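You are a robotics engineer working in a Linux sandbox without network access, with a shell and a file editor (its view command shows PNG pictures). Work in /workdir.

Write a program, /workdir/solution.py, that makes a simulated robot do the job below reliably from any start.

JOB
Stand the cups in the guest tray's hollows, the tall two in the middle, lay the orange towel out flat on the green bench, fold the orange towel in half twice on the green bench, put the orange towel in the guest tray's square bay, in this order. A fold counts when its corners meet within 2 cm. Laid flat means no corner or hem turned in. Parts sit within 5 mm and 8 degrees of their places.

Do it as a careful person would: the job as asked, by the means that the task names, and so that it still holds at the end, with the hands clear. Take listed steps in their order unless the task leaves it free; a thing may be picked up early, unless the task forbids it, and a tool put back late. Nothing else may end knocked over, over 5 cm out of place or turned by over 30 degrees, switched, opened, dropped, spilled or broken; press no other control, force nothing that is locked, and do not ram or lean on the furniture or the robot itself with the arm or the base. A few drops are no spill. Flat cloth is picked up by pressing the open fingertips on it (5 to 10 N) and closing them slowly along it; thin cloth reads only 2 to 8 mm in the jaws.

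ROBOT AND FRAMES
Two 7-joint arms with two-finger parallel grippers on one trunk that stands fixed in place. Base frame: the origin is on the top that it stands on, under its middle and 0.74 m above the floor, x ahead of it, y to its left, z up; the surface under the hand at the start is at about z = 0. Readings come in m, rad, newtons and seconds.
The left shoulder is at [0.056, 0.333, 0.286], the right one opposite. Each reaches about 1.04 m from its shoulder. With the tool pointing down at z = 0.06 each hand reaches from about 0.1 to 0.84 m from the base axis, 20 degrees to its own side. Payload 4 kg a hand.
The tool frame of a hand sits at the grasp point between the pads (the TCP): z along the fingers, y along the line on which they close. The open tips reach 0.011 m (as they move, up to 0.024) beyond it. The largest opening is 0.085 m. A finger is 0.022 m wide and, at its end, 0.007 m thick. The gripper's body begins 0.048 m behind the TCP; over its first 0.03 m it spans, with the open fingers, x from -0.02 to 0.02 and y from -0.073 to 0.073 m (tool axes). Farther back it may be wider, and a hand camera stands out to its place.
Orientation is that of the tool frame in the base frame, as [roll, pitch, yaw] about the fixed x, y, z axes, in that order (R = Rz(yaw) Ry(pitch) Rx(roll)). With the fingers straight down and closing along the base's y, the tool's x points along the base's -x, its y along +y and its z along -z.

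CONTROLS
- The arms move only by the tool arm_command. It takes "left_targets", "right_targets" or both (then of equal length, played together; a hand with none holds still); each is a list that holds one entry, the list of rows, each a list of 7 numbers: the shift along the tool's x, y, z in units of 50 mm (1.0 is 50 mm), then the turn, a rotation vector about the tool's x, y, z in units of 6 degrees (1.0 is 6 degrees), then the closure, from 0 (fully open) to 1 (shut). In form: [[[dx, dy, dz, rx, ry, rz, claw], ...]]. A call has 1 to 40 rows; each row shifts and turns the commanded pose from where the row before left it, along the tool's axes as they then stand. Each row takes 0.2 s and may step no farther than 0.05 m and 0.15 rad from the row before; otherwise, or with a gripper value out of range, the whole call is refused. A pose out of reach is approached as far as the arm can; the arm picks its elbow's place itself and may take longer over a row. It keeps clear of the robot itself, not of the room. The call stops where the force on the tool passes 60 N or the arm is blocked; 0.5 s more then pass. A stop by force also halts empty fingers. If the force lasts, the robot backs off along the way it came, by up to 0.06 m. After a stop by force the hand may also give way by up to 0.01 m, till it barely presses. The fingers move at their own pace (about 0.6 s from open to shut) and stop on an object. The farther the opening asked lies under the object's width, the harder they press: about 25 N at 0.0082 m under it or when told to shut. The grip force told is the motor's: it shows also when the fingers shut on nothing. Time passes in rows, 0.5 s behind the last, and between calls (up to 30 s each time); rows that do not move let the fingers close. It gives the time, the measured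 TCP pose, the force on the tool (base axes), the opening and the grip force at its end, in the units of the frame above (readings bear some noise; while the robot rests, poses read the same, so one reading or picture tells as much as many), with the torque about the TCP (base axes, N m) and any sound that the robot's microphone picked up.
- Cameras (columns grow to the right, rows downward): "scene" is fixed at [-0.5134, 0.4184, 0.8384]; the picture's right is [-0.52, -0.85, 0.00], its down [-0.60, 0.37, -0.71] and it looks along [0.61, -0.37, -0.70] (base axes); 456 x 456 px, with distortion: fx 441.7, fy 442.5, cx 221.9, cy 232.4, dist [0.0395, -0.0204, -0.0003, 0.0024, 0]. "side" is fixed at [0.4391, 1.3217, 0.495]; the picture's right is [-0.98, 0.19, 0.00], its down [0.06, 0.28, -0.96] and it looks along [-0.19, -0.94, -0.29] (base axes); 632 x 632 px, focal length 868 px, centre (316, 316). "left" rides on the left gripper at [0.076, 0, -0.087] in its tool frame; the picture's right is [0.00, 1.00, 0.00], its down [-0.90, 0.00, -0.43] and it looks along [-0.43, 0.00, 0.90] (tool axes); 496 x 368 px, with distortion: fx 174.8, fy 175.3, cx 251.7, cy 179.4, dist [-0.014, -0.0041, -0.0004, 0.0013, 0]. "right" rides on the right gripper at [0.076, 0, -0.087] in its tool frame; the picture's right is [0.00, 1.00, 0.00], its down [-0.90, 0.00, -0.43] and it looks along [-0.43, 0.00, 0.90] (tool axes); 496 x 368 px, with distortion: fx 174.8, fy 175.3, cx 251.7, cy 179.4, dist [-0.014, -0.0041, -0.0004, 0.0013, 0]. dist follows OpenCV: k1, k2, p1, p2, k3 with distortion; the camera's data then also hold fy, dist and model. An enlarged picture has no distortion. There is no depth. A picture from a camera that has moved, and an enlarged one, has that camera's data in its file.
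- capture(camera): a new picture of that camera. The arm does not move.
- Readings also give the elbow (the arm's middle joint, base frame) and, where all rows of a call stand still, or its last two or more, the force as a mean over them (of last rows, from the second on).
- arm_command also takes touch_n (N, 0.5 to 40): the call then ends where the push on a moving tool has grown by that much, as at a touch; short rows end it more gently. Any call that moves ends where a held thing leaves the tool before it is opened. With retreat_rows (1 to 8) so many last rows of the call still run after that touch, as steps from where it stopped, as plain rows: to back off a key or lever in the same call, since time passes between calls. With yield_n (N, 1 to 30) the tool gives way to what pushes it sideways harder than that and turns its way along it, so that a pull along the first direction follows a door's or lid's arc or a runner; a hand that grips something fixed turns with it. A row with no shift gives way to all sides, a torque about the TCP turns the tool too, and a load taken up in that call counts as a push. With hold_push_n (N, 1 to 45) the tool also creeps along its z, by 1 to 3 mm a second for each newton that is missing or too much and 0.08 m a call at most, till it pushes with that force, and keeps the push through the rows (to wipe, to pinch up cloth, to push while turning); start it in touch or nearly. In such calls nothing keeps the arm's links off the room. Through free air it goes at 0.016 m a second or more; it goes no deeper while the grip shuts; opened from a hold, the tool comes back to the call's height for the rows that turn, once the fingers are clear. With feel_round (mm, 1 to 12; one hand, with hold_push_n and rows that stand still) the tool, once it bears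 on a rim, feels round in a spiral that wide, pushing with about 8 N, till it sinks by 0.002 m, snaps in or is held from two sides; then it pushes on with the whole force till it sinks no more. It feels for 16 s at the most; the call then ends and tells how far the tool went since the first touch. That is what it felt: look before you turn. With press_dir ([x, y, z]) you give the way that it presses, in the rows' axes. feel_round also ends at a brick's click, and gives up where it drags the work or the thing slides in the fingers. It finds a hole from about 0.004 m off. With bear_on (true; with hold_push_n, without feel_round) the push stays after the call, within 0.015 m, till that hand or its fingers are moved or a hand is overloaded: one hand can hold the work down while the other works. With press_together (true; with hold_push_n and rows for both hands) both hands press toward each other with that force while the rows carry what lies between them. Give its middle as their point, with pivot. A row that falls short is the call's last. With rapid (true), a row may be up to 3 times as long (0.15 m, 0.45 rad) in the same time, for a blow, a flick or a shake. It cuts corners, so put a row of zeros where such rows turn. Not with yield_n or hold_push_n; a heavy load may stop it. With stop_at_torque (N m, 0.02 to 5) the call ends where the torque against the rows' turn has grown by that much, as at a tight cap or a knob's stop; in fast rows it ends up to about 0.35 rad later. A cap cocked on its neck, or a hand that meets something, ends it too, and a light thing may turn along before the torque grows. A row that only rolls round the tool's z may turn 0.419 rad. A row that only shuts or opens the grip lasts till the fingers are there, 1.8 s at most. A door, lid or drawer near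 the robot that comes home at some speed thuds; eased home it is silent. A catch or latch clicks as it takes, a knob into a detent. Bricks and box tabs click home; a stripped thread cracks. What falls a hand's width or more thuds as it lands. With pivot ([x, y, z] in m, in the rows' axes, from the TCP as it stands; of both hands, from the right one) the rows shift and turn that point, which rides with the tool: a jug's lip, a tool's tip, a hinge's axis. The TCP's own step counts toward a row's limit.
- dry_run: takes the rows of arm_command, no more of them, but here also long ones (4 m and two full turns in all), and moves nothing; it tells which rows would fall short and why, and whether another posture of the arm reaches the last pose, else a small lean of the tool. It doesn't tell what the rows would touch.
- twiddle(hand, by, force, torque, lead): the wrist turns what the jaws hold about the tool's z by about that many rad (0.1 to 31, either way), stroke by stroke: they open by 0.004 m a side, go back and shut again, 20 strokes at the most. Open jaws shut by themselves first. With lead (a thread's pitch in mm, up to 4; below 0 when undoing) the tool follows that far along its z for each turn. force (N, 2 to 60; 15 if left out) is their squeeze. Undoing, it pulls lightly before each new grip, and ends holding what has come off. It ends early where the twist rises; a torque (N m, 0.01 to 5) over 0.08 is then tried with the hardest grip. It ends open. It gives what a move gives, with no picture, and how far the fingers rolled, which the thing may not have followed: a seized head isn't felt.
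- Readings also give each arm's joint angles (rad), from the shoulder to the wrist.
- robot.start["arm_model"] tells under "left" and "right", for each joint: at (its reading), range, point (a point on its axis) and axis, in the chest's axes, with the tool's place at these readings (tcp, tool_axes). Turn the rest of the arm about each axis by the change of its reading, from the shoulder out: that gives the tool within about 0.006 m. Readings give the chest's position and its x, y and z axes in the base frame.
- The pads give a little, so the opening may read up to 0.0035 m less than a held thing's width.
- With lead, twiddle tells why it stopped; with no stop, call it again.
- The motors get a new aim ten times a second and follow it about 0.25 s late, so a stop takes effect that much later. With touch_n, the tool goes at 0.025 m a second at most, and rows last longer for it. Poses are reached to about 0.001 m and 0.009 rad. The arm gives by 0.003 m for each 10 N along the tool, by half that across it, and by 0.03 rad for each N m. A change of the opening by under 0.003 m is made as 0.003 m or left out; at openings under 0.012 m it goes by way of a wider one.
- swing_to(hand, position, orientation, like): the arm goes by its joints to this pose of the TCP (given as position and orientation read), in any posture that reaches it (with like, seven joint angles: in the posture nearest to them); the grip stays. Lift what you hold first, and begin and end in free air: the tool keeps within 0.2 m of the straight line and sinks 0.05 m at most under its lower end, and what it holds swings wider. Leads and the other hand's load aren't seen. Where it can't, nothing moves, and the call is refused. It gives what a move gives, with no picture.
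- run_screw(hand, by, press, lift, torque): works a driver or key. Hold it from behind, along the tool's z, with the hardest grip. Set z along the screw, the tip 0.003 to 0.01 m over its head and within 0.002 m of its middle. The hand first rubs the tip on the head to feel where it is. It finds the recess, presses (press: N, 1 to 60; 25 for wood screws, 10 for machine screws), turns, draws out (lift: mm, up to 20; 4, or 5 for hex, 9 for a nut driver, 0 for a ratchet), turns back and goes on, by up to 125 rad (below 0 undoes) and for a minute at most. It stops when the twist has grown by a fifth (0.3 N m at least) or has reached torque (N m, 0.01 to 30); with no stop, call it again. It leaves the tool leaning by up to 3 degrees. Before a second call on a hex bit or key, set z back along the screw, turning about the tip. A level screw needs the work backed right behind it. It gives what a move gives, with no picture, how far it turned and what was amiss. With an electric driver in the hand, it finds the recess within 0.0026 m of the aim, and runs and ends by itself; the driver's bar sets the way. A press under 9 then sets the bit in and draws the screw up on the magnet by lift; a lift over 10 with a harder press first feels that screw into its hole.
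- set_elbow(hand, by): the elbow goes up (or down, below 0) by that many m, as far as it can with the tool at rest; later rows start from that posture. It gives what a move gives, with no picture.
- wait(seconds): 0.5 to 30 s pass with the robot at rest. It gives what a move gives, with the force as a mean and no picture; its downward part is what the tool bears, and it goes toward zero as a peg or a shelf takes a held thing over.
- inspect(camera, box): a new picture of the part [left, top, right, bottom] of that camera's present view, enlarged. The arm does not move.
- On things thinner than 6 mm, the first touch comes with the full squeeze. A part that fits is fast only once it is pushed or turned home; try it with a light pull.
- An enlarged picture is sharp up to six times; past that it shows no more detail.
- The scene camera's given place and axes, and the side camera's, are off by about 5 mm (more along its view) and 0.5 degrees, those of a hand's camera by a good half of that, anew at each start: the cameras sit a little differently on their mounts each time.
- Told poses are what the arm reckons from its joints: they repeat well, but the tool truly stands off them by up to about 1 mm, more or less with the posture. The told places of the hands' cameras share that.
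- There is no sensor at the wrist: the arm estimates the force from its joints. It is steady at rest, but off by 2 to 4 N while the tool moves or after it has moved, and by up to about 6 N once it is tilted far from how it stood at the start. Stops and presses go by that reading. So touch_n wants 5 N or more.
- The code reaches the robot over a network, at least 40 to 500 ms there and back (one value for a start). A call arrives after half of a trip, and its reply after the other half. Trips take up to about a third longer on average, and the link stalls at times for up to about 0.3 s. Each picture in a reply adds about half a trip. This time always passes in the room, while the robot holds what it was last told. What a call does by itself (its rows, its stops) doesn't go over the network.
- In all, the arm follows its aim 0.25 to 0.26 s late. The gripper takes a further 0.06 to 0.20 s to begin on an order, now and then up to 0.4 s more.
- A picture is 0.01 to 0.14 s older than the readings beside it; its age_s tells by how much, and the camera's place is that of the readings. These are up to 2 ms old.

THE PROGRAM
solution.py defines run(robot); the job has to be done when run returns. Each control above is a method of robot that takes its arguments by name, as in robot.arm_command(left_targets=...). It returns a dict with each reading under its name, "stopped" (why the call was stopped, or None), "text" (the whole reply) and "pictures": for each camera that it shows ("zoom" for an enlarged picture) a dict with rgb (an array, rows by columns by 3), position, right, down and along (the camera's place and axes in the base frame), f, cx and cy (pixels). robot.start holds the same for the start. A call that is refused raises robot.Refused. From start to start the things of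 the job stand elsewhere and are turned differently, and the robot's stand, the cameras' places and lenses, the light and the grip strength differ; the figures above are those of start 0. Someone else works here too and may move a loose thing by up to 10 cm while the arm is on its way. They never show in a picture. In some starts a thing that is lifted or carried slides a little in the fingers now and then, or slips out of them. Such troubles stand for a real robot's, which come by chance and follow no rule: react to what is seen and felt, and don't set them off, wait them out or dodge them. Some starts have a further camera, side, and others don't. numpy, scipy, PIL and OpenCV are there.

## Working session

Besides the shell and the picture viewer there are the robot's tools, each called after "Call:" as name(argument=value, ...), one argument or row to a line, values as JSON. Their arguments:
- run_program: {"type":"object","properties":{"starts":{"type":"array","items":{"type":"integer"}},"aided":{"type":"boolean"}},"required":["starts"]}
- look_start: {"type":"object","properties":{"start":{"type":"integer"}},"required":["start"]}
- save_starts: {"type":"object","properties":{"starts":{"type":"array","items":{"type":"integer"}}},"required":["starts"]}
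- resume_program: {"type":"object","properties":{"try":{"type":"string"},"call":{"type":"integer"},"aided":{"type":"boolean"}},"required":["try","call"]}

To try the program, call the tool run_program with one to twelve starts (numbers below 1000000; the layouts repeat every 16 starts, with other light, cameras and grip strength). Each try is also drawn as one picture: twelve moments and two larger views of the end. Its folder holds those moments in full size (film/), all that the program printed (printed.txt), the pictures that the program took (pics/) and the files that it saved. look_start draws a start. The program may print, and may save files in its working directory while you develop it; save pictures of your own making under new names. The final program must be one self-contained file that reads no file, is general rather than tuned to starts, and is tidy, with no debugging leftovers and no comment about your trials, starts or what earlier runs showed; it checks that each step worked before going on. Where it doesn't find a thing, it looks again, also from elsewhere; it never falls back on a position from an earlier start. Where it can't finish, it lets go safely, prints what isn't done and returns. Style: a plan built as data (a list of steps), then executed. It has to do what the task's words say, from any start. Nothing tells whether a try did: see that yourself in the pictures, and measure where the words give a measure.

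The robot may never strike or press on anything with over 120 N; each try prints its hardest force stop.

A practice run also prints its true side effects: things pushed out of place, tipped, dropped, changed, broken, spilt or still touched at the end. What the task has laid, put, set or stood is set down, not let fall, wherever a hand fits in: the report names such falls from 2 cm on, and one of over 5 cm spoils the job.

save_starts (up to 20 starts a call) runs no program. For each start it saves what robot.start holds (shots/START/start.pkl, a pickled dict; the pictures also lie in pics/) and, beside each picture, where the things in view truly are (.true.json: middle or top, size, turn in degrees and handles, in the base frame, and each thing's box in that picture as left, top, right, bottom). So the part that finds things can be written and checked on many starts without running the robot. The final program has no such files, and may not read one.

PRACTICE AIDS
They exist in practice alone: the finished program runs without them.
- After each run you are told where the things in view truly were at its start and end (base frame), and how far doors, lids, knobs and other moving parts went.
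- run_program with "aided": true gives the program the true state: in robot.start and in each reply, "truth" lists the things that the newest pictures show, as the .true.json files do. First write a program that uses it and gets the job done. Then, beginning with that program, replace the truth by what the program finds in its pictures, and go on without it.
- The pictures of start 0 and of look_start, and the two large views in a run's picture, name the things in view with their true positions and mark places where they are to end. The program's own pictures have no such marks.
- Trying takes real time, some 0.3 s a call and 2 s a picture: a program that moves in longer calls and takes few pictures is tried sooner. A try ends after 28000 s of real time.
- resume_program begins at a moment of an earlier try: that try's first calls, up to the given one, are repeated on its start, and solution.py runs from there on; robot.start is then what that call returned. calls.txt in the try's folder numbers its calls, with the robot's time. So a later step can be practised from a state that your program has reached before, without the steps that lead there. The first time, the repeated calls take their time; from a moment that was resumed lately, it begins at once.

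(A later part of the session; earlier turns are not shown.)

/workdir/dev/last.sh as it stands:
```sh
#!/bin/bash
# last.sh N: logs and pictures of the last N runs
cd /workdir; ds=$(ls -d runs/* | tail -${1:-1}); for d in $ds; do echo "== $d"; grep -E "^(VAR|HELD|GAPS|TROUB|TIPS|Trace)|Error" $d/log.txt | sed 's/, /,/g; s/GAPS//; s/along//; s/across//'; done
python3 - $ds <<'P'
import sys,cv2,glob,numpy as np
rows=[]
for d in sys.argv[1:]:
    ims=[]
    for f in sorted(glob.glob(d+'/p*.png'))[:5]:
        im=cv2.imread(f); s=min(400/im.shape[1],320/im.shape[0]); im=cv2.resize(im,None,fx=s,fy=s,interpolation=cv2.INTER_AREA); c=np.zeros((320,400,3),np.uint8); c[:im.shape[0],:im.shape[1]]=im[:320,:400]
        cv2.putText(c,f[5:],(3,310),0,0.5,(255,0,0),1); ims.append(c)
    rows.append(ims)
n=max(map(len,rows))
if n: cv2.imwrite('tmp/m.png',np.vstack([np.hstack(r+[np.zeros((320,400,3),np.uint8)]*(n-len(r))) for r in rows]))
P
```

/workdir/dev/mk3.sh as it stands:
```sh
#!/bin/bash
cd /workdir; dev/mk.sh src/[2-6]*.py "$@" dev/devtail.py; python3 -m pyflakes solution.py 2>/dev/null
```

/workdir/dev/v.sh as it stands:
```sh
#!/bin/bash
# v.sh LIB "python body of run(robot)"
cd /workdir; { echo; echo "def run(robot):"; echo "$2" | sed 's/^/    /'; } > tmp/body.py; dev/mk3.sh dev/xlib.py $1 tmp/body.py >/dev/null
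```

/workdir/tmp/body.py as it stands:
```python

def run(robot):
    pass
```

```bash
cd /workdir; cat src/10_core.py
```

```text
"""Sets out a guest tray: cups into its hollows, the towel laid flat, folded twice and put in its bay."""
from dataclasses import dataclass, replace
from functools import cached_property, lru_cache
from itertools import permutations, product
from typing import Callable

import cv2
import numpy as np
from scipy import ndimage
from scipy.optimize import least_squares
from scipy.spatial.transform import Rotation

HANDS = ("left", "right")
SIDE = {"left": 1.0, "right": -1.0}
OTHER = {"left": "right", "right": "left"}
AHEAD, LEFT = np.eye(2)

# The robot (m, rad).
MAX_OPENING = 0.085
UPPER_ARM, FOREARM, WRIST_TO_TCP = 0.42, 0.314, 0.31
WRIST_RANGE = (0.272, 0.715)         # distance from shoulder to wrist at which an arm moves freely
TURN_RANGE = (0.15, 6.1)             # heading from the arm's own bearing, toward its own side
LEAST_BEND = 0.15                    # of the wrist; straighter, it may flip over
ELBOW_SWING = 0.45                   # twist of the forearm from which on the elbow counts as swung out
ABOVE = 0.11                         # height of the fingertips that clears all that stands on the bench
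LEAST_GAP = 0.008                    # between the two arms
FAR_LIMIT = 0.64                     # beyond this x the hands keep as little of themselves as they can
LEANS = np.radians([0, 3, -3, 6, -6, 9, -9, 12, -12, 15, -15, 18, -18])
FINGERS_DOWN = np.diag([-1.0, 1.0, -1.0])
FINGER = np.array([(0.006, 0.003, back, 0.005) for back in (0.005, 0.015, 0.025, 0.035)]  # from the tip: x, out, back, radius
                  + [(0.005, 0.013, 0.044, 0.01), (0.005, 0.025, 0.052, 0.01), (0.013, 0.01, 0.057, 0.008)])
CAMERA_PLACE = np.array([0.076, 0.0, -0.087])
CAMERA_AXES = np.array([[0.0, 1.0, 0.0], [-0.9026, 0.0, -0.4305], [-0.4305, 0.0, 0.9026]]).T


class Trouble(Exception):
    """A move or a step that did not work out."""


def unit(v):
    return np.asarray(v, float) / np.linalg.norm(v)


def dist(a, b):
    return float(np.linalg.norm(np.asarray(a) - np.asarray(b)))


def bearing(v):
    return float(np.arctan2(v[1], v[0]))


def toward(angle):
    return np.array([np.cos(angle), np.sin(angle)])


def leftward(v):
    return np.array([-v[1], v[0]])


def wrap(angle, period=2 * np.pi):
    return (angle + period / 2) % period - period / 2


def at_height(xy, z):
    xy = np.asarray(xy, float)
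    return np.concatenate([xy, np.full(xy.shape[:-1] + (1,), z)], axis=-1)


def tip_reach(opening):
    """How far the fingertips stand beyond the TCP at this opening."""
    return 0.0238 - 0.0128 * (opening / MAX_OPENING) ** 3


def elbow_offset(wrist):
    """Where the raised elbow is, for a wrist at this offset from the shoulder."""
    reach = np.linalg.norm(wrist)
    along = (UPPER_ARM ** 2 - FOREARM ** 2 + reach ** 2) / (2 * reach)
    return along * wrist / reach + np.sqrt(max(UPPER_ARM ** 2 - along ** 2, 0)) * unit([0, 0, 1] - wrist * wrist[2] / reach ** 2)


# ---------------------------------------------------------------- moving

@dataclass(frozen=True, eq=False)
class Pose:
    """A hand with its fingers down, by the place of its fingertips. The camera looks at them toward `heading` and
    the jaws close across it; `lean` carries the wrist toward the heading and `roll` to the right of it."""
    xy: np.ndarray
    z: float
    heading: float = 0.0
    opening: float = MAX_OPENING
    lean: float = 0.0
    roll: float = 0.0

    @cached_property
    def axes(self):
        heading, lean, roll = (cv2.Rodrigues(turn)[0] for turn in np.diag(np.float64([self.roll, self.lean, self.heading]))[::-1])
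        return heading @ lean @ roll @ FINGERS_DOWN

    @cached_property
    def position(self):
        """Where the TCP is."""
        return at_height(self.xy, self.z) - tip_reach(self.opening) * self.axes[:, 2]

    def but(self, **changes):
        return replace(self, **changes)

    def shifted(self, by=(0.0, 0.0), up=0.0):
        return replace(self, xy=self.xy + np.asarray(by), z=self.z + up)

    def drawn_back(self, z):
        """This pose, drawn back along the fingers till their tips are at height z."""
        return self.shifted(self.axes[:2, 2] * (z - self.z) / self.axes[2, 2], z - self.z)

    def turned(self, halves):
        """The same grip, with the hand turned by so many half turns."""
        sign = -1 if halves % 2 else 1
        return replace(self, heading=self.heading + halves * np.pi, lean=sign * self.lean, roll=sign * self.roll)

    @cached_property
    def balls(self):
        """Balls (x, y, z, radius) that fill the hand behind its fingers, the camera and the wrist."""
        knuckle = 0.026 + 0.28 * self.opening
        balls = np.array([[0, knuckle, -0.065, 0.025], [0, -knuckle, -0.065, 0.025], [*CAMERA_PLACE, 0.03],
                          [0.05, 0.02, -0.145, 0.03], [0.05, -0.02, -0.145, 0.03], [-0.038, 0, -0.115, 0.022],
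                          [0, 0, -0.11, 0.045],
                          [0, 0, -0.17, 0.048], [0, 0, -0.24, 0.052], [0, 0, -WRIST_TO_TCP, 0.06]])
        balls[:, :3] = self.position + balls[:, :3] @ self.axes.T
        return balls

    @cached_property
    def finger_balls(self):
        """Balls that fill the fingers."""
        balls = np.vstack([(FINGER + [0, self.opening / 2, 0, 0]) * [i, j, -1, 1] for i, j in product((1, -1), repeat=2)])
        balls[:, :3] = at_height(self.xy, self.z) + balls[:, :3] @ self.axes.T
        return balls

    def blend(self, other, f):
        return Pose(**{name: (1 - f) * getattr(self, name) + f * getattr(other, name) for name in self.__dataclass_fields__})


class Rig:
    """The robot's arms, and the left hand's camera."""

    def __init__(self, robot):
        self.robot = robot
        self.state = dict(robot.start)
        chest = np.array(self.state["chest position"])
        self.shoulder = {h: np.array([0.06, 0.33 * SIDE[h], 0.0]) + chest for h in HANDS}
        self.lens = robot.start["pictures"].get("left")
        self.mount = np.zeros(6)
        self.aim, self.pose = {}, {}
        for h in HANDS:
            self._take_reading(h, min(self.width(h), MAX_OPENING))

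    def measured(self, hand):
        return (np.array(self.state[hand + "_position"], float),
                Rotation.from_euler("xyz", self.state[hand + "_orientation"]).as_matrix())

    def width(self, hand):
        return self.state[hand + "_width"]

    def force(self, hand):
        return np.array(self.state[hand + "_force"], float)

    def read_pose(self, hand):
        return self._pose_at(hand, self.pose[hand].opening)

    def _pose_at(self, hand, opening):
        position, axes = self.measured(hand)
        heading, lean, roll = Rotation.from_matrix(axes @ FINGERS_DOWN).as_euler("ZYX")
        tips = position + tip_reach(opening) * axes[:, 2]
        wound = bearing(position - self.shoulder[hand]) + SIDE[hand] * (np.pi - self.state[hand + "_joint angles"][6])
        return Pose(tips[:2], tips[2], wound + wrap(heading - wound), opening, lean, roll)

    def _take_reading(self, hand, opening):
        self.aim[hand], self.pose[hand] = self.measured(hand), self._pose_at(hand, opening)

    def wrist_offset(self, hand, pose):
        return pose.position - WRIST_TO_TCP * pose.axes[:, 2] - self.shoulder[hand]

    def wrist_turn(self, hand, pose):
        return SIDE[hand] * (pose.heading - bearing(self.wrist_offset(hand, pose)))

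    def wrist_bend(self, hand, pose):
        """How far the fingers point inward from the line of the forearm."""
        out = self.wrist_offset(hand, pose)
        forearm, level = out - elbow_offset(out), unit([out[0], out[1], 0])
        return np.arctan2(forearm @ level, -forearm[2]) - np.arctan2(pose.axes[:, 2] @ level, -pose.axes[2, 2])

    def reaches(self, hand, pose):
        return (WRIST_RANGE[0] - 1e-6 <= np.linalg.norm(self.wrist_offset(hand, pose)) <= WRIST_RANGE[1] + 1e-6
                and TURN_RANGE[0] <= self.wrist_turn(hand, pose) <= TURN_RANGE[1] and self.wrist_bend(hand, pose) > LEAST_BEND)

    def leaned(self, hand, pose):
        """This pose with the least lean at which the arm reaches it, or None."""
        tries = (pose.but(lean=pose.lean + lean) for lean in LEANS)
        return next((p for p in tries if self.reaches(hand, p)), None)

    def eased(self, hand, poses):
        return [self.leaned(hand, p) or p for p in poses]

    @lru_cache(maxsize=2000)
    def arm_balls(self, hand, pose):
        """Balls that fill the hand and the forearm."""
        out = self.wrist_offset(hand, pose)
        forearm = self.shoulder[hand] + np.linspace(out, elbow_offset(out), 7)[1:]
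        return np.vstack([pose.balls, at_height(forearm, 0.052)])

    def gap(self, left, right):
        """The room between the two arms in these poses."""
        a, b = self.arm_balls("left", left), self.arm_balls("right", right)
        return (np.linalg.norm(a[:, None, :3] - b[:, :3], axis=-1) - a[:, 3:] - b[:, 3]).min()

    def keep_apart(self, ways):
        """Whether the arms stay clear of each other as they come to their ways and go along them together."""
        left, right = (ways[h][0].but(z=ABOVE) for h in HANDS)
        coming = self.way_over("right", self.parked("right", right.heading), right)
        return all(self.gap(*pair) > LEAST_GAP for pair in (*zip(ways["left"], ways["right"]), *product([left], coming)))

    def fits(self, hand, way):
        """Each way to turn these poses by half turns and lean them so that the arm reaches them all, with its cost."""
        for halves in range(-3, 4):
            poses = [p.turned(halves) for p in way]
            if all(-0.5 < self.wrist_turn(hand, p) < 7 for p in poses):
                poses = [self.leaned(hand, p) for p in poses]
                if all(poses):
                    far_side = max((p.balls[:, 0] + p.balls[:, 3]).max() for p in poses) - FAR_LIMIT
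                    yield (max(abs(p.lean) for p in poses) + 20 * max(far_side, 0)
                           + 0.02 * abs(poses[0].heading - self.pose[hand].heading)), poses

    def fit(self, hand, way):
        """The easiest of these, or None."""
        return min(self.fits(hand, way), key=lambda fit: fit[0], default=(None, None))[1]

    def easiest_pair(self, choices, join=lambda ways: ways):
        """Of each hand's (cost, poses), the cheapest two that keep the arms apart, or None.
        `join` adapts the two ways to each other."""
        pairs = []
        for (cost, left), (other_cost, right) in product(choices["left"], choices["right"]):
            gap = self.gap(left[0], right[0])
            if gap > LEAST_GAP:
                pairs.append((cost + other_cost + max(0.025 - gap, 0), {"left": left, "right": right}))
        joined = (join(ways) for _, ways in sorted(pairs, key=lambda pair: pair[0])[:200])
        return next((ways for ways in joined if self.keep_apart(ways)), None)

    def fit_all(self, ways):
        """These ways of one or both hands, fitted to the arms."""
        if len(ways) == 2:
            fitted = self.easiest_pair({h: list(self.fits(h, way)) for h, way in ways.items()})
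        else:
            fitted = {h: self.fit(h, way) for h, way in ways.items()}
        if not (fitted and all(fitted.values())):
            raise Trouble("the hands do not get there")
        return fitted

    def _poses(self, ways, step):
        poses = {h: [self.pose[h]] for h in ways}
        for goals in zip(*ways.values()):
            legs = [(poses[h][-1], goal) for h, goal in zip(ways, goals)]
            count = max(max(dist(a.position, b.position) / step,
                            dist((a.heading, a.lean, a.roll), (b.heading, b.lean, b.roll)) / 0.125) for a, b in legs)
            count = max(1, int(np.ceil(count - 1e-6)))
            for h, (a, b) in zip(ways, legs):
                poses[h] += [a.blend(b, (i + 1) / count) for i in range(count)]
        return {h: p[1:] for h, p in poses.items()}

    def _rows(self, hand, poses):
        position, axes = self.aim[hand]
        rows = []
        for pose in poses:
            shift = axes.T @ (pose.position - position) / 0.05
            turn = Rotation.from_matrix(axes.T @ pose.axes).as_rotvec() / np.radians(6)
            claw = np.clip(1 - pose.opening / MAX_OPENING, 0, 1)
            rows.append([float(v) for v in (*shift, *turn, claw)])
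            position, axes = pose.position, pose.axes
        return [rows]

    def call(self, control, **arguments):
        try:
            reply = getattr(self.robot, control)(**arguments)
        except self.robot.Refused as refusal:
            raise Trouble(f"{control} was refused ({refusal})")
        self.state.update(reply)
        note_reply(self, control, reply)  # DEV
        return reply

    def move(self, ways, step=0.04, pressing=False, **options):
        """Take each hand through its list of poses, together. Returns True where a touch or a lost
        load ended the move early; raises Trouble where an arm was blocked or fell short."""
        poses = self._poses(ways, step)
        for first in range(0, len(next(iter(poses.values()))), 40):
            part = {h: p[first:first + 40] for h, p in poses.items()}
            reply = self.call("arm_command", **{h + "_targets": self._rows(h, p) for h, p in part.items()}, **options)
            astray = max(dist(self.measured(h)[0], p[-1].position) for h, p in part.items()) > 0.012
            for h, p in part.items():
                if reply["stopped"] or astray:
                    self._take_reading(h, p[-1].opening)
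                else:
                    self._arrive(h, p[-1], 0.0 if pressing else 0.5)
            if reply["stopped"] and "blocked" not in reply["stopped"]:
                return True
            if reply["stopped"] or astray:
                raise Trouble("an arm did not get to its pose")
        return False

    def _arrive(self, hand, goal, share):
        """Keep track of the pose that the robot aims at, which the next rows start from."""
        position, axes = self.measured(hand)
        lag = Rotation.from_matrix(goal.axes.T @ axes).as_rotvec()
        self.aim[hand] = (goal.position + share * (position - goal.position),
                          goal.axes @ Rotation.from_rotvec(share * lag).as_matrix())
        self.pose[hand] = goal

    def go(self, hand, *poses, **options):
        return self.move({hand: list(poses)}, **options)

    def within_reach(self, hand, pose):
        """This pose, shifted toward the shoulder or away from it as far as the arm needs."""
        out = self.wrist_offset(hand, pose)
        limits = np.sqrt(np.maximum(np.square(WRIST_RANGE) - out[2] ** 2, 0))
        return pose.shifted(unit(out[:2]) * np.clip(np.hypot(*out[:2]), *limits) - out[:2])

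    def upright(self, hand, pose):
        """This pose without its lean, under the same place of the wrist."""
        return pose.but(xy=(self.shoulder[hand] + self.wrist_offset(hand, pose))[:2], lean=0.0, roll=0.0)

    def round_shoulder(self, hand, start, end, f, wider=0.0):
        """The pose at share f of the way from start to end, with the wrist on a curve round the shoulder."""
        a, b = (self.wrist_offset(hand, p)[:2] for p in (start, end))
        out = (1 - f) * np.hypot(*a) + f * np.hypot(*b) + wider * np.sin(np.pi * f)
        pose = start.blend(end, f)
        wrist = out * toward((1 - f) * bearing(a) + f * bearing(b))
        return self.within_reach(hand, pose.shifted(wrist - self.wrist_offset(hand, pose)[:2]))

    def way_over(self, hand, start, goal):
        """The way from one pose to another, upright and over everything on the bench."""
        ends = [p.but(z=max(p.z, ABOVE)) for p in (start, goal)]
        way = [self.round_shoulder(hand, *ends, f) for f in np.linspace(0, 1, 6)]
        if abs(goal.heading - start.heading) > 1:
            way[1:-1] = [self.within_reach(hand, self.upright(hand, p)) for p in way[1:-1]]
        return way + [goal]

    def travel(self, goals):
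        self.move({h: self.way_over(h, self.pose[h], goal) for h, goal in goals.items()}, step=0.042)
        for h in goals:
            self.raise_elbow(h)

    def raise_elbow(self, hand):
        """Bring the elbow back over the arm if it has swung out."""
        if abs(self.state[hand + "_joint angles"][4]) > ELBOW_SWING:
            self.call("set_elbow", hand=hand, by=0.3)
            self._take_reading(hand, self.pose[hand].opening)

    def parked(self, hand, heading):
        return Pose(np.array([0.38, 0.48 * SIDE[hand]]), 0.22, SIDE[hand] * np.clip(SIDE[hand] * heading, 0.7, 6.3))

    def park(self, hand):
        goal = self.parked(hand, self.pose[hand].heading)
        if dist(self.pose[hand].position, goal.position) > 0.01:
            self.travel({hand: goal})

    def approach(self, goals):
        """Travel so that the hands do their turning while they are well apart."""
        self.park("right")
        if "right" not in goals:
            return self.travel(goals)
        left = goals.get("left", self.parked("left", self.pose["left"].heading))
        self.travel({"left": left, "right": self.parked("right", goals["right"].heading)})
        self.travel({"right": goals["right"]})

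    def unwind(self, hand):
        """Bring the arm to the posture that all moves reckon with: shoulder forward, elbow up."""
        angles = self.state[hand + "_joint angles"]
        if angles[1] < -0.3 or angles[5] < 0 or max(abs(angles[2]), abs(angles[4])) > 2.2:
            angle = np.clip(bearing(self.wrist_offset(hand, self.pose[hand])), -0.6, 0.6)
            ready = Pose(self.shoulder[hand][:2] + 0.38 * toward(angle), 0.3, angle + SIDE[hand] * 1.0)
            self.call("swing_to", hand=hand, position=ready.position.tolist(), like=[-angle, 0.4, 0, 1.5, 0, 1.3, np.pi - 1.0],
                      orientation=Rotation.from_matrix(ready.axes).as_euler("xyz").tolist())
            self._take_reading(hand, self.pose[hand].opening)

    def look_from(self, xy, z, turn=None):
        """Hold the left hand open over this place, or as near as it gets. `turn` is its heading from the arm's bearing."""
        if turn is None:
            turn = np.clip(self.wrist_turn("left", self.pose["left"]), 0.3, 5.9)
        self.park("right")
        self.unwind("left")
        self.travel({"left": self.within_reach("left", Pose(np.asarray(xy), z, bearing(xy - self.shoulder["left"][:2]) + turn))})

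    def picture(self):
        return Picture(self.call("capture", camera="left")["pictures"]["left"], self.mount)

    def close_up(self, points):
        """An enlarged picture that holds these points."""
        self.lens = self.lens or self.picture().data
        position, axes = self.measured("left")
        seen = (points - position - axes @ CAMERA_PLACE) @ axes @ CAMERA_AXES
        pixels = [self.lens["cx"], self.lens["cy"]] + self.lens["f"] * seen[:, :2] / np.maximum(seen[:, 2:], 0.02)
        size = np.array(self.lens["rgb"].shape[1::-1])
        low = np.clip(pixels.min(0), 0, size - 40)
        high = np.clip(pixels.max(0), low + 40, size)
        return Picture(self.call("inspect", camera="left", box=[int(v) for v in (*low, *high)])["pictures"]["zoom"], self.mount)


# ---------------------------------------------------------------- pictures

class Picture:
    """A picture with its camera. `mount` corrects the camera's told place (m) and axes (rad)."""

    def __init__(self, data, mount=None):
        self.data = data
        self.rgb = np.asarray(data["rgb"], np.float32)
        self.axes = np.stack([data["right"], data["down"], data["along"]], axis=1).astype(float)
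        self.position = np.array(data["position"], float)
        if mount is not None:
            self.position = self.position + self.axes @ mount[:3]
            self.axes = self.axes @ Rotation.from_rotvec(mount[3:]).as_matrix()
        self.focal = np.array([data["f"], data.get("fy", data["f"])])
        self.centre = np.array([data["cx"], data["cy"]])

    def project(self, points):
        seen = (points - self.position) @ self.axes
        depth = np.maximum(seen[..., 2], 1e-3)
        x, y = np.clip(seen[..., 0] / depth, -2, 2), np.clip(seen[..., 1] / depth, -2, 2)
        if self.data.get("dist") is not None:
            k1, k2, p1, p2, k3 = self.data["dist"]
            r2 = x * x + y * y
            k = 1 + r2 * (k1 + r2 * (k2 + r2 * k3))
            x, y = (x * k + 2 * p1 * x * y + p2 * (r2 + 2 * x * x), y * k + p1 * (r2 + 2 * y * y) + 2 * p2 * x * y)
        return self.centre + self.focal * np.stack([x, y], axis=-1)

    def on_plane(self, pixels, z):
        """Where pixels of an enlarged picture lie at height z."""
        rays = at_height((pixels - self.centre) / self.focal, 1.0) @ self.axes.T
        return (self.position + rays * ((z - self.position[2]) / rays[..., 2])[..., None])[..., :2]

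    def sample(self, points):
        """The colours at a grid of points, and which of these are in the picture."""
        pixels = self.project(points).astype(np.float32)
        inside = np.all((pixels >= 1) & (pixels <= np.array(self.rgb.shape[1::-1]) - 2), axis=-1)
        colours = cv2.remap(self.rgb, pixels[..., 0], pixels[..., 1], cv2.INTER_LINEAR, borderMode=cv2.BORDER_REPLICATE)
        return colours, inside


def redness(rgb):
    return np.log((rgb[..., 0] + 3) / (rgb[..., 1] + 3))


def yellowness(rgb):
    return np.log((rgb[..., 1] + 3) / (rgb[..., 2] + 3))


class TopView:
    """A picture laid out on the plane at height z: rows run along x, columns along y."""

    def __init__(self, picture, centre, half, z, cell=0.001):
        self.picture, self.cell = picture, cell
        self.origin = np.asarray(centre, float) - half
        counts = np.round(2 * np.broadcast_to(half, 2) / cell).astype(int) + 1
        self.grid = self.origin + cell * np.stack(np.indices(counts), axis=-1)
        self.rgb, self.seen = picture.sample(at_height(self.grid, z))
        smooth = cv2.GaussianBlur(self.rgb, (0, 0), 0.8)
        red, yellow = redness(smooth), yellowness(smooth)
        green = self.seen & (red < 0.08) & (red > -0.25) & (yellow - red > 0.13)
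        self.bench = np.median(smooth[green], axis=0) if green.sum() > 200 else np.array([130.0, 140.0, 118.0])
        self.red = red - redness(self.bench)
        self.yellow = yellow - yellowness(self.bench)

    def place(self, cells):
        return self.origin + self.cell * np.asarray(cells, float)

    def value(self, field, xy):
        cells = (np.asarray(xy) - self.origin) / self.cell
        return ndimage.map_coordinates(np.asarray(field, np.float32), np.moveaxis(cells, -1, 0), order=1)


def square(centre, half, z):
    return at_height(centre + half * np.array([[1, 1], [1, -1], [-1, -1], [-1, 1]]), z)


def disc(radius):
    return cv2.getStructuringElement(cv2.MORPH_ELLIPSE, (2 * radius + 1, 2 * radius + 1))


def opened(mask, radius):
    return cv2.morphologyEx(mask.astype(np.uint8), cv2.MORPH_OPEN, disc(radius)) > 0
```

```bash
cd /workdir; cat src/48_corners.py src/40_cloth.py; cat dev/xlib.py dev/devhead.py dev/devtail.py dev/nocups.py dev/s.sh dev/trk.py
```

```text
# ---------------------------------------------------------------- seeing where a folded towel's corners meet

TIP_CELL, TIP_CELLS = 0.00025, 260   # the views in which tips are sought: size of a cell, cells to each side
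CORNER_VIEWS = ((0.0, -0.04), (-0.5, 0.07), (0.0, 0.07), (0.5, 0.07))  # turn from the diagonal, distance outside


def from_side(quad, way):
    """The quad's corners, starting with those of the side that faces this way."""
    return np.roll(quad, -np.argmax((quad + np.roll(quad, -1, 0)) @ way), 0)


def open_corners(job):
    """The corners of the folded towel at which its own corners meet, each with the two axes that lead inward."""
    a, b, c, d = from_side(job.towel.quad, -job.laid.onward * AHEAD)
    along = unit(b - a + c - d)
    corners = [(a, np.array([along, leftward(along)])), (b, np.array([-along, leftward(along)]))]
    return sorted(corners, key=lambda corner: corner[0] @ LEFT)[:3 - job.folds]


def corner_pictures(rig, corner, axes, floor):
    """Enlarged pictures of a corner, from above and from aslant outside."""
    inward, pictures = bearing(axes.sum(axis=0)), []
    for turn, outside in CORNER_VIEWS:
        pose = Pose(corner - outside * toward(inward + turn), 0.075, inward + turn)
        fits = [fit for fit in rig.fits("left", [pose]) if np.cos(fit[1][0].heading - inward) > 0]
        if fits:
            pose = min(fits, key=lambda fit: fit[0])[1][0]
            if pictures and abs(pose.heading - rig.pose["left"].heading) < 2:
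                rig.go("left", pose)
            else:
                rig.approach({"left": pose})
            pictures.append(rig.close_up(square(corner + 0.02 * toward(inward), 0.045, floor + 0.008)))
    if len(pictures) < 2:
        raise Trouble("the camera does not get to the towel's corner")
    return pictures


def tip_scores(picture, corner, axes, z):
    """For each cell of a view on the plane at height z, how clearly two hems run inward from it along these axes."""
    steps = TIP_CELL * np.arange(-TIP_CELLS, TIP_CELLS + 1)
    rgb, seen = picture.sample(at_height(corner + np.stack(np.meshgrid(steps, steps, indexing="ij"), axis=-1) @ axes, z))
    rgb = cv2.GaussianBlur(rgb, (0, 0), 1.2)
    light, red = np.log(rgb[..., 0] + 20), redness(rgb)
    cloth = np.clip((red - np.median(red[340:420, 340:420]) + 0.2) / 0.1, 0, 1) * seen
    rays = []
    for axis in (0, 1):
        rise = np.tanh(np.gradient(light, axis=axis) / TIP_CELL / 80) * np.roll(cloth, -3, axis)
        border = np.tanh(6 * np.gradient(cv2.GaussianBlur(cloth, (0, 0), 1), axis=axis))
        hem = np.float32(np.where(border > 0.3, np.maximum(border, rise), rise))
        kernels = []
        for slope in np.linspace(-0.5, 0.5, 7):
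            kernel = np.zeros((81, 81), np.float32)
            run = np.arange(2, 26)
            kernel[40 + np.round(slope * run).astype(int), 40 + run] = 1 / len(run)
            kernels.append(kernel.T if axis else kernel)
        rays.append(np.max([cv2.filter2D(hem, -1, kernel) for kernel in kernels], axis=0))
    return np.minimum(*rays)


def see_tips(pictures, corner, axes, floor):
    """The places, along these axes and over the floor, where all pictures show a tip of cloth."""
    z = floor + 0.008
    grid = 0.001 * np.stack(np.meshgrid(np.arange(-20, 41), np.arange(-20, 41), np.arange(0, 34), indexing="ij"), axis=-1)
    places = np.concatenate([corner + grid[..., :2] @ axes, floor + grid[..., 2:]], axis=-1)
    scores = []
    for picture in pictures:
        rays = places - picture.position
        cells = ((picture.position + rays * (z - picture.position[2]) / rays[..., 2:])[..., :2] - corner) @ axes.T / TIP_CELL
        field = ndimage.maximum_filter(tip_scores(picture, corner, axes, z), 5)
        scores.append(ndimage.map_coordinates(cv2.GaussianBlur(field, (0, 0), 1.5), np.moveaxis(cells + TIP_CELLS, -1, 0), order=1))
    score = np.mean(scores, axis=0)
    peaks = (score == ndimage.maximum_filter(score, (5, 5, 9))) & (score > np.where(grid[..., 2] < 0.008, 0.82, 0.9))
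    peaks[[0, -1]] = peaks[:, [0, -1]] = False
    LAST[:] = [(round(float(v), 2), np.round(1000 * g).astype(int).tolist()) for v, g in sorted(zip(score[peaks], grid[peaks]), key=lambda p: -p[0])]  # DEV
    tips = grid[peaks][np.argsort(-score[peaks])[:4]]
    return tips[np.argsort(tips[:, 2])]


def with_lowest(tips):
    """These tips, after that of the lowest layer, which the others mostly hide."""
    if not len(tips):
        return np.zeros((1, 3))
    return np.vstack([[tips[0, 0] - max(tips[:, 0].min() - 0.004, 0), tips[0, 1], 0.0025], tips])


def look_at_corners(job):
    """Take the tips of the towel's corners, at each place where they are to meet."""
    floor, job.tips = job.tray.floor(job.towel.centre), []
    for corner, axes in open_corners(job):
        pictures = corner_pictures(job.rig, corner, axes, floor)
        job.tips.append(with_lowest(see_tips(pictures, corner, axes, floor)))
        seen_tips(job, pictures, corner, axes, floor)  # DEV


def gap_between(tips):
    return np.linalg.norm(tips[:, None] - tips, axis=-1).max()


def gaps_at_corners(job):
    """How far the tips are apart at each place; without the top one in sight, that has no bound."""
    lowest_top = (0.0, 0.008)[job.folds - 1]
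    return [gap_between(tips) if tips[-1, 2] > lowest_top else np.inf for tips in job.tips]


def corners_meet(job):
    return max(gaps_at_corners(job)) < 0.0185
LAST = []  # DEV

# ---------------------------------------------------------------- handling cloth

LAYER = 0.0012                       # thickness of one layer of the towel
STACKS = (LAYER, 0.002, 0.0034)      # of the towel under the fingertips, by the number of its folds
PRESS = 0.003                        # how far under the touch the fingertips aim, for about 6 N
CLOSING = 0.007                      # how far the jaws close in one row of a pinch


def together(ways, index):
    return {h: way[index] for h, way in ways.items()}


def stack_height(job):
    return job.tray.floor(job.towel.centre) + STACKS[job.folds]


def press_on(rig, poses, height, depth=PRESS):
    """Bring the fingertips down on cloth that they touch at about this height; gives the poses that press on it."""
    rig.approach({h: p.but(z=ABOVE) for h, p in poses.items()})
    rig.move({h: [p.but(z=height + above) for above in (0.018, 0.006, -0.0027)] for h, p in poses.items()}, pressing=True)
    return {h: p.but(z=rig.read_pose(h).z - depth) for h, p in poses.items()}


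def pinch(rig, grips, stays=None, height=LAYER, lift=0.025):
    """Press the open fingertips on the cloth and close them along it; gives the hands that then hold it.
    `stays` points to each hand's finger that stays in place; without it, both move."""
    rows = round(max(p.opening for p in grips.values()) / CLOSING)
    ways = {}
    for h, start in press_on(rig, grips, height).items():
        shut = (start.shifted(stays[h] * start.opening / 2) if stays else start).but(opening=0.0)
        ways[h] = [start.blend(shut, f) for f in np.linspace(0, 1, rows + 1)] + [shut.shifted(up=up) for up in (PRESS, 0.005, 0.01, lift)]
    rig.move(ways)
    note('HELD', [rig.width(h) for h in grips]); show(rig, 'pinched')  # DEV
    return [h for h in grips if holds(rig, h)]


def holds(rig, hand):
    return rig.width(hand) > 0.4 * LAYER


def smooth_out(rig, openings, stays=None, height=LAYER):
    """Let go with the fingertips pressed on the cloth, which draws the pinched ridge flat."""
    rows = max(4, round(max(openings.values()) / 0.009))
    ways = {}
    for h, opening in openings.items():
        shut = rig.pose[h].but(z=height - 0.0012, roll=0.0)
        apart = (shut.shifted(-stays[h] * opening / 2) if stays else shut).but(opening=opening)
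        ways[h] = rig.eased(h, [shut.blend(apart, f) for f in np.linspace(0, 1, rows + 1)]
                            + [apart.shifted(up=up) for up in (0.002, 0.02, 0.08)])
    rig.move(ways)
    show(rig, 'released')  # DEV


def inner_fingers(grips):
    """For each hand, the way to its finger that is nearer to the other hand."""
    middle = np.mean([p.xy for p in grips.values()], axis=0)
    across = {h: leftward(toward(p.heading)) for h, p in grips.items()}
    return {h: across[h] * np.sign(across[h] @ (middle - p.xy)) for h, p in grips.items()}

# ---- experiment helpers
def snap(rig,tag,look,half,cam='right'):
    position,axes=rig.measured(cam); lens=rig.lens
    pts=look+half*np.array(list(product((-1,1),(-1,1),(-0.5,0.5))))
    seen=(pts-position-axes@CAMERA_PLACE)@axes@CAMERA_AXES
    px=[lens['cx'],lens['cy']]+lens['f']*seen[:,:2]/np.maximum(seen[:,2:],0.02)
    size=np.array(lens['rgb'].shape[1::-1]); low=np.clip(px.min(0),0,size-40); high=np.clip(px.max(0),low+40,size)
    d=rig.call('inspect',camera=cam,box=[int(v) for v in (*low,*high)])['pictures']['zoom']
    COUNT[0]+=1; im=np.ascontiguousarray(np.asarray(d['rgb'])[...,::-1]); cv2.putText(im,f'{tag} w{1000*rig.width(cam):.1f}',(5,25),0,0.9,(255,0,0),2); cv2.imwrite(f'p{COUNT[0]:02d}_{tag}.png',im)
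def quick_job(robot,tray=(0.42,0.23)):
    job=Job(robot); job.tray=Tray(np.array(tray),0.0)
    for t in robot.start.get('truth',[]):
        if t['name']=='guest tray': job.tray=Tray(np.array(t['centre'][:2]),0.0)
    job.rig.lens=job.rig.picture().data
    return job

# ---- dev only
import os, time, pickle
def note(*a):
    with open('log.txt','a') as f: print(*[np.round(x,4).tolist() if isinstance(x,np.ndarray) else round(x,4) if isinstance(x,float) else x for x in a],file=f)
def note_reply(rig,control,r):
    if control in('capture','inspect'): return
    ex={k:v for k,v in r.items() if not k.startswith(('left_','right_','chest','left joints','right joints','stopped in')) and k not in('text','t','pictures','truth','stopped')}
    note('  t',r.get('t'),control[:3],*[f"| {h[0]} {np.round(r[h+'_position'],4).tolist()} F{r[h+'_force']} w{r[h+'_width']} g{r[h+'_gripper_force']} ez{r[h+'_elbow'][2]:.2f} q{np.round(r[h+'_joint angles'],1).tolist()}".replace(', ',',') for h in HANDS],str(r['stopped'] or '')[:90],str(ex or '')[:300])
def true_towel(rig):
    t=[t for t in rig.state.get('truth',[]) if t['name']=='orange towel']; return t[0] if t else None
def show(rig,tag=''):
    t=true_towel(rig)
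    if t: note('TOWEL',tag,t['own_corners'],t['lies_open'],t['top_z'])
COUNT=[0]
def save_view(tag,view,marks=(),rig=None,lines=()):
    COUNT[0]+=1
    im=np.ascontiguousarray(np.clip(view.rgb*view.seen[...,None],0,255).astype(np.uint8)[...,::-1])
    px=lambda p:tuple(int(round(v)) for v in ((np.asarray(p[:2])-view.origin)/view.cell)[::-1])
    for p in marks: cv2.circle(im,px(p),4,(255,255,255),1)
    for a,b in lines: cv2.line(im,px(a),px(b),(255,255,0),1)
    t=rig and true_towel(rig)
    if t:
        for p in t['own_corners']: cv2.circle(im,px(p),2,(255,0,0),-1)
    cv2.imwrite(f'v{COUNT[0]:02d}_{tag}.png',im)
    d=dict(view.picture.data); d['truth']=t; d['used']=(view.picture.position,view.picture.axes); d['origin']=view.origin; d['shape']=view.seen.shape
    pickle.dump(d,open(f'v{COUNT[0]:02d}_{tag}.pkl','wb'))
def keep(rig,tag,P):
    COUNT[0]+=1; d=dict(P.data); d['truth']=rig.state.get('truth'); d['pose']=rig.pose['left'].__dict__.copy(); d['mount']=rig.mount; pickle.dump(d,open(f'k{COUNT[0]:02d}_{tag}.pkl','wb'))
def things(rig,tag):
    note('CUPS',tag,[(t['name'][0],t['centre'],t['tilt']) for t in rig.state.get('truth',[]) if 'cup' in t['name'] or t['name']=='guest tray'])
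def gaps(rig,tag,way=np.array([0,1.])):
    t=true_towel(rig)
    if t: C=np.array(t['own_corners']); note('GAPS',tag,'along',np.round(1000*C[:,:2]@way).astype(int),'across',np.round(1000*C[:,:2]@leftward(way)).astype(int),t['lies_open'],t['top_z'],'z',np.round(1000*C[:,2]).astype(int))
def seen_towel(job):
    o,rig=job.towel,job.rig; tag=['s','fold1','fold2'][job.folds] if not job.tray.covers(o.centre,0) else 'bay'; t=true_towel(rig)
    show(rig,tag); save_view(tag,o.view,o.line[o.tips()],rig)
    if tag=='s': note('AREA',o.area,o.sides,o.bluntness,t and t['lies_open'])
    else: gaps(rig,{'fold1':'1','fold2':'2'}.get(tag,tag)); note('SIZE',np.round(1000*np.linalg.norm(o.quad-np.roll(o.quad,1,0),axis=1)).astype(int),np.round(1000*o.lacks).astype(int))
    if tag=='bay': note('BAY',np.round(1000*(o.quad.mean(0)-job.tray.bay)).astype(int),t and np.round(1000*(np.array(t['centre'][:2])-job.tray.bay)).astype(int),round(np.degrees(wrap(bearing(o.quad[0]-o.quad[1]+o.quad[3]-o.quad[2]),np.pi/2))))
def seen_plan(job,edge,ways):
    G=together(ways,0); o=job.towel; note('EDGE',edge.clean,min(job.rig.gap(*q) for q in zip(ways['left'],ways['right'])),G); save_view('plan',o.view,[p.xy for p in G.values()],job.rig,[[o.line[i] for i in edge.ends.values()]])
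try: KK=int(os.getcwd().split('start')[-1])
except Exception: KK=0
def side_snap(rig,tag,hand='left'):
    if 'snap' in globals() and tag!='stroked':
        p=rig.pose[hand]; snap(rig,tag,at_height(p.xy,min(p.z,0.09) if tag!='free' else 0.01),0.06,hand)

def seen_tips(job,pictures,corner,axes,floor):
    COUNT[0]+=1; t=true_towel(job.rig); tag='bay' if floor>0 else f'fold{job.folds}'
    pickle.dump(dict(views=[dict(p.data) for p in pictures],truth=t,corner=corner,axes=axes,z=floor,mount=job.rig.mount,folds=job.folds,quad=job.towel.quad),open(f'c{COUNT[0]:02d}_{tag}.pkl','wb'))
    tips=job.tips[-1]; s=''
    if t:
        C=np.array(t['own_corners']); C=np.column_stack([(C[:,:2]-corner)@axes.T,C[:,2]-floor]); C=C[np.argsort(np.linalg.norm(C,axis=1))][:2*job.folds]; C=C[np.argsort(C[:,2])]
        s=f'true {1000*gap_between(C):.0f}/{1000*gap_between(C[:,:2]):.0f} {np.round(1000*C).astype(int).tolist()}'
    note('TIPS',tag,len(pictures),f'est {1000*gap_between(tips):.0f}',np.round(1000*tips[np.argsort(tips[:,2])]).astype(int),s)
_run=run
def run(robot):
    try: _run(robot)
    except Exception:
        import traceback; note(traceback.format_exc()); print('failed')

PLAN[0]=Step("tray",(look_at_bay,),lambda job:True,None,0); PLAN.pop()
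#!/bin/bash
# s.sh RUN: short summary
cd /workdir; for d in $(ls -d runs/$1_start* | sort -t t -k3 -n); do echo "== ${d##*start} passes $(grep -c ^AREA $d/log.txt) f1 $(grep '^TIPS fold1' $d/log.txt | sed 's/.*true \([0-9]*\).*/\1/' | tr '\n' ' ') $(tail -1 $d/printed.txt | cut -c1-60)"; awk '/DONE fold the towel in half$/{f=1} /DONE lay/{f=0} f||/^(TROUB|RESTART|Trace)|Error/' $d/log.txt | grep -v "^TIPS fold1" | grep -E "^(TIPS|VAR|RESTART|TROUBLE|HANGOUT|BAY|HELD|Trace)|Error" | sed 's/, /,/g; s/\(est [0-9inf]*\) .* true/\1 true/; s/^TIPS //' | awk '/^(HELD|VAR|BAY)/{printf "%s; ",$0; next} {print ""; printf "   %s  ",$0} END{print ""}' | cut -c1-250; done
"""trk.py RUNPREFIX [starts]: corner offsets (x,y,z mm) by corner id relative to the lowest corner after fold 2"""
import sys,re,ast,numpy as np,glob
ds=[d for r in sys.argv[1].split(',') for d in sorted(glob.glob(f'/workdir/runs/{r}*'),key=lambda d:int(d.split('start')[1])) if len(sys.argv)<3 or d.split('start')[1] in sys.argv[2:]]
for d in ds:
    o=None; print(d.split('/')[-1]); ends=None
    for l in open(d+'/log.txt'):
        m=re.match(r'GAPS (\S+) along (\[.*?\]) across (\[.*?\]) (\S+) (\S+) z (\[.*?\])',l)
        if (l.startswith(('HELD','VAR','BAY','TROUBLE','SIZE')) and (o is not None or ends is not None)) or 'Error' in l: print('   ',l.strip())
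        if not m: continue
        C=np.array([-np.array(ast.literal_eval(m[3])),ast.literal_eval(m[2]),ast.literal_eval(m[6])]).T
        if m[1]=='1':
            s=np.argsort(C[:,1]); lo,hi=[p[np.argsort(C[p,2],kind='stable')] for p in (s[:2],s[2:])]; ends=(lo,hi); o=None
            print('  fold1   ',*[(C[p[1]]-C[p[0]]).tolist() for p in ends])
        if m[1]=='2' and o is None:
            if ends is None: o=np.argsort(C[:,2],kind='stable')
            else: b,t=sorted(ends,key=lambda p:C[p,2].mean()); o=[b[0],b[1],t[1],t[0]]
        if o is not None:
            D=C[:,None]-C; print(f'  {m[1]:8s}',C[o[0]].tolist(),*[(C[i]-C[o[0]]).tolist() for i in o[1:]],'top',m[5],f'gap {np.linalg.norm(D,axis=-1).max():.0f}/{np.linalg.norm(D[...,:2],axis=-1).max():.0f}')
```

```bash
cd /workdir; dev/v.sh dev/y2.py "job=packet_job(robot,1)
page2(job)"; tail -5 solution.py
```

```text
_run=run
def run(robot):
    try: _run(robot)
    except Exception:
        import traceback; note(traceback.format_exc()); print('failed')
```

Call:
resume_program(
  try="064_start84",
  call=54,
  aided=true,
)

```text
start 84: the program ran to its end; ended at 182 s after 14 calls; force stops 0; side effects: none; picture: runs/067_start84/film.png
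truly, at the start (base frame, m): low tasting cup middle [0.155, 0.342, 0.014], turned 88.0 degrees; tall aroma cup middle [0.181, 0.006, 0.025], turned 109.0 degrees; tall aroma cup middle [0.198, 0.269, 0.025], turned -162.0 degrees; low tasting cup middle [0.084, 0.056, 0.014], turned 172.0 degrees; orange towel middle [0.407, -0.25, 0.018], its own corners [[0.402, -0.143, 0.001], [0.374, -0.229, 0.001], [0.336, -0.345, 0.019], [0.503, -0.209, 0.019]], 24% lying open; green bench top [0.345, -0.195, 0.0], turned -90.0 degrees; guest tray's square bay top [0.452, 0.23, 0.006], turned -90.0 degrees; guest tray middle [0.42, 0.23, 0.009], turned -90.0 degrees; red tape gun middle [0.254, 0.552, 0.029], turned 5.0 degrees; leaflet middle [0.604, 0.775, 0.133], turned -90.0 degrees
truly, at the end (base frame, m): low tasting cup middle [0.155, 0.342, 0.014], turned 88.0 degrees; tall aroma cup middle [0.181, 0.006, 0.025], turned 109.0 degrees; tall aroma cup middle [0.198, 0.269, 0.025], turned -162.0 degrees; low tasting cup middle [0.084, 0.056, 0.014], turned 172.0 degrees; orange towel middle [0.416, -0.159, 0.005], its own corners [[0.474, -0.23, 0.014], [0.483, -0.212, 0.001], [0.483, -0.21, 0.003], [0.482, -0.23, 0.011]], 28% lying open; green bench top [0.345, -0.195, 0.0], turned -90.0 degrees; guest tray's square bay top [0.452, 0.23, 0.006], turned -90.0 degrees; folded teal t-shirt middle [0.34, -0.606, 0.01], turned -91.0 degrees; folded teal t-shirt middle [0.33, -0.61, 0.031], turned -89.0 degrees; teal t-shirt middle [0.629, -0.624, 0.032], its own corners (two of the hem, then the upper outer ends) [[0.611, -0.685, 0.007], [0.605, -0.625, 0.006], [0.609, -0.542, 0.006], [0.662, -0.693, 0.006]], the middle of its top edge [0.649, -0.57, 0.011], 22%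 lying open; bamboo basket middle [0.62, -0.63, 0.03], turned -90.0 degrees
```

```bash
cd /workdir; dev/last.sh
```

```text
== runs/067_start84
 1  [59,-217,-215,54]  [-481,-481,-481,-479] 0.5 0.017 z [1,3,5,17]
VAR two 0.02 0.042 0.003 0.016 0.057 0.0
VAR leans [(np.float64(-0.16),0.03191506664074795,array([0.37634918,0.04037382])),(np.float64(-0.09),-3.1096775869490454,array([0.4711365 ,0.04339999]))]
HELD [0.0039,0.0045]
 pinched  [17,-212,-210,18]  [-481,-482,-482,-486] 0.43 0.032 z [6,3,5,20]
 end  [-176,-211,-209,-176]  [-475,-482,-482,-480] 0.24 0.041 z [15,3,5,29]
 free  [-214,-211,-210,-227]  [-473,-482,-483,-481] 0.27 0.026 z [26,1,3,14]
 stroked  [-230,-212,-210,-230]  [-474,-483,-483,-482] 0.28 0.02 z [14,1,3,11]
```

View /workdir/tmp/m.png

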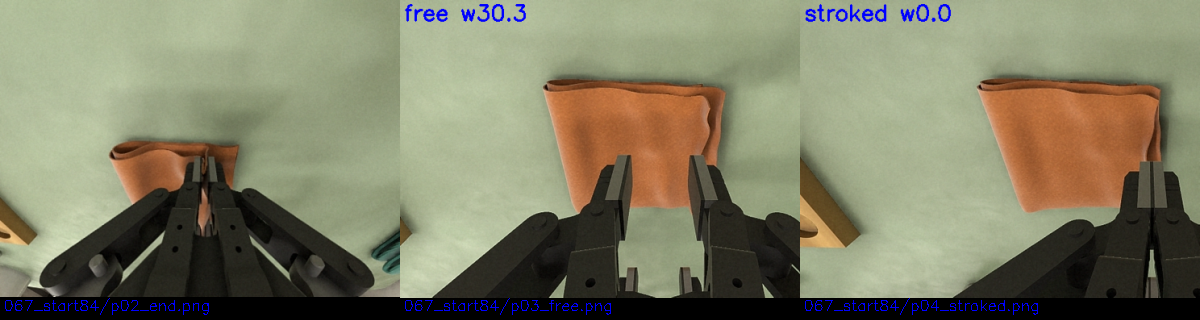

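```bash
cd /workdir; python3 dev/trk.py 063 | grep -E "start|^  (2|bay|fold1) |VAR|HELD" | sed 's/, /,/g' | cut -c1-120
```

```text
063_start76
  fold1    [4,-1,1] [-4,-12,23]
    VAR comb
  fold1    [17,7,0] [2,2,17]
    HELD [0.0037]
  2        [493,-196,1] [19,6,0] [-3,-28,0] [-1,-13,12] top 0.033 gap 40/40
    VAR comb
  2        [494,-195,1] [18,6,0] [-2,-29,0] [0,-14,10] top 0.033 gap 40/40
    VAR draw 0.015 0.008 0.014 -0.002
  2        [494,-200,1] [18,5,0] [-2,-28,0] [0,-16,9] top 0.034 gap 39/39
    HELD [0.0044]
  bay      [520,184,7] [21,15,0] [13,-17,0] [13,3,11] top 0.037 gap 33/33
    VAR slide
  bay      [504,173,7] [23,10,0] [9,-20,0] [13,0,11] top 0.036 gap 33/33
    VAR draw 0.021 0.008 0.014 -0.002
  bay      [504,162,7] [25,9,0] [8,-21,0] [16,-4,9] top 0.036 gap 34/34
    VAR slide
  bay      [501,173,7] [25,9,0] [9,-21,0] [16,-3,9] top 0.036 gap 34/34
    VAR draw 0.018 0.008 0.014 -0.002
  bay      [501,164,7] [25,8,0] [8,-22,0] [15,-6,9] top 0.036 gap 34/34
    VAR slide
  bay      [502,173,7] [24,10,0] [9,-22,0] [14,-5,9] top 0.035 gap 35/35
063_start77
  fold1    [6,-1,1] [-2,-7,11]
    HELD [0.0029]
  2        [483,-211,1] [6,-2,1] [2,-10,1] [1,-3,14] top 0.025 gap 15/10
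    HELD [0.0032]
  bay      [512,167,7] [5,2,1] [-1,-3,3] [4,9,11] top 0.033 gap 15/13
    VAR slide
  bay      [516,165,7] [5,2,1] [-1,-2,3] [4,10,11] top 0.033 gap 15/13
063_start78
  fold1    [6,1,2] [5,-3,4]
    HELD [0.0027]
  2        [479,-221,1] [6,0,2] [-1,-7,5] [-12,-6,12] top 0.031 gap 21/19
    VAR comb
  2        [480,-221,1] [6,0,2] [-1,-7,4] [-11,-5,11] top 0.029 gap 20/18
    VAR comb
  2        [480,-219,1] [6,0,2] [-1,-7,4] [-10,-5,11] top 0.028 gap 19/17
    HELD [0.0031]
  bay      [519,165,7] [5,1,1] [-1,-6,4] [-2,8,8] top 0.027 gap 15/14
063_start79
  fold1    [2,-1,3] [4,-6,3]
    HELD [0.0032]
  2        [482,-216,1] [3,-1,1] [2,-6,8] [-4,1,11] top 0.034 gap 12/9
    HELD [0.006]
  bay      [525,169,7] [3,3,1] [2,-1,9] [5,17,9] top 0.029 gap 20/18
    VAR slide
  bay      [517,163,7] [3,2,2] [2,-1,9] [6,16,11] top 0.029 gap 20/17
    VAR draw 0.017 0.016 0.022 -0.003
  bay      [516,163,7] [4,2,1] [2,-1,8] [6,7,12] top 0.025 gap 15/9
063_start80
  fold1    [3,4,2] [-4,-3,2]
    HELD [0.0028]
  2        [485,-219,1] [4,5,0] [-4,-7,7] [-8,-4,12] top 0.034 gap 19/15
    HELD [0.0031]
  bay      [518,167,7] [3,4,0] [-4,-4,13] [1,12,11] top 0.032 gap 17/17
063_start81
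  fold1    [2,0,1] [-2,-3,12]
    HELD [0.0028]
  2        [487,-221,1] [3,-2,1] [-3,-9,3] [-6,2,12] top 0.032 gap 15/11
    HELD [0.0048]
  bay      [518,171,7] [10,11,0] [3,3,4] [-3,17,10] top 0.03 gap 20/17
    VAR slide
  bay      [511,163,7] [10,9,0] [3,2,5] [-1,17,11] top 0.029 gap 20/17
063_start82
  fold1    [-8,16,23] [5,0,8]
    VAR comb
  fold1    [-3,11,19] [5,-1,8]
    HELD [0.01]
  fold1    [-3,11,19] [3,1,18]
063_start83
  fold1    [5,-4,1] [4,-7,7]
    VAR comb
  fold1    [6,-4,1] [3,-8,6]
    HELD [0.003]
  2        [485,-213,1] [5,-3,0] [0,-7,5] [-3,0,13] top 0.038 gap 16/9
    HELD [0.0034]
  bay      [504,165,7] [5,0,1] [0,-3,5] [3,11,10] top 0.031 gap 15/14
    VAR slide
  bay      [515,165,7] [5,0,1] [1,-3,5] [3,10,9] top 0.03 gap 14/13
063_start84
  fold1    [1,0,6] [4,-2,9]
    HELD [0.0033]
  2        [486,-219,1] [1,-1,1] [-7,-7,3] [-12,-3,11] top 0.03 gap 17/13
    HELD [0.0036]
  bay      [507,163,7] [2,0,2] [-11,3,5] [-14,10,14] top 0.036 gap 22/19
    VAR slide
  bay      [516,161,7] [2,1,1] [-11,3,5] [-14,11,14] top 0.029 gap 23/19
    VAR comb
  bay      [516,163,7] [2,0,1] [-10,2,5] [-13,9,13] top 0.035 gap 21/17
    VAR comb
  bay      [517,164,7] [2,0,1] [-11,2,4] [-14,8,13] top 0.035 gap 22/18
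    VAR comb
  bay      [515,164,7] [2,0,1] [-10,2,4] [-13,8,14] top 0.035 gap 21/17
    VAR slide
  bay      [516,162,7] [2,0,1] [-10,2,4] [-13,8,13] top 0.03 gap 21/17
063_start85
  fold1    [1,1,1] [0,-1,6]
    HELD [0.0092]
  fold1    [1,1,1] [-8,3,19]
    HELD [0.008]
  fold1    [1,0,1] [3,-10,7]
063_start86
  fold1    [4,0,2] [-3,-2,7]
    HELD [0.0029]
  2        [461,-248,1] [4,0,1] [-4,-8,25] [-14,-10,36] top 0.042 gap 41/21
063_start87
  fold1    [4,-4,5] [0,-6,3]
    HELD [0.0032]
  2        [483,-239,1] [4,-3,3] [-1,-4,6] [0,2,17] top 0.033 gap 17/6
    VAR comb
  2        [485,-238,1] [4,-4,3] [-1,-5,5] [1,0,15] top 0.029 gap 15/6
    HELD [0.0035]
  bay      [501,161,7] [3,3,4] [-2,6,6] [2,12,14] top 0.033 gap 19/12
    VAR slide
  bay      [518,164,7] [2,3,4] [-3,6,6] [0,13,14] top 0.03 gap 19/13
    VAR draw 0.015 0.016 0.022 -0.003
  bay      [517,161,7] [3,3,3] [-3,6,6] [0,10,15] top 0.029 gap 18/10
```

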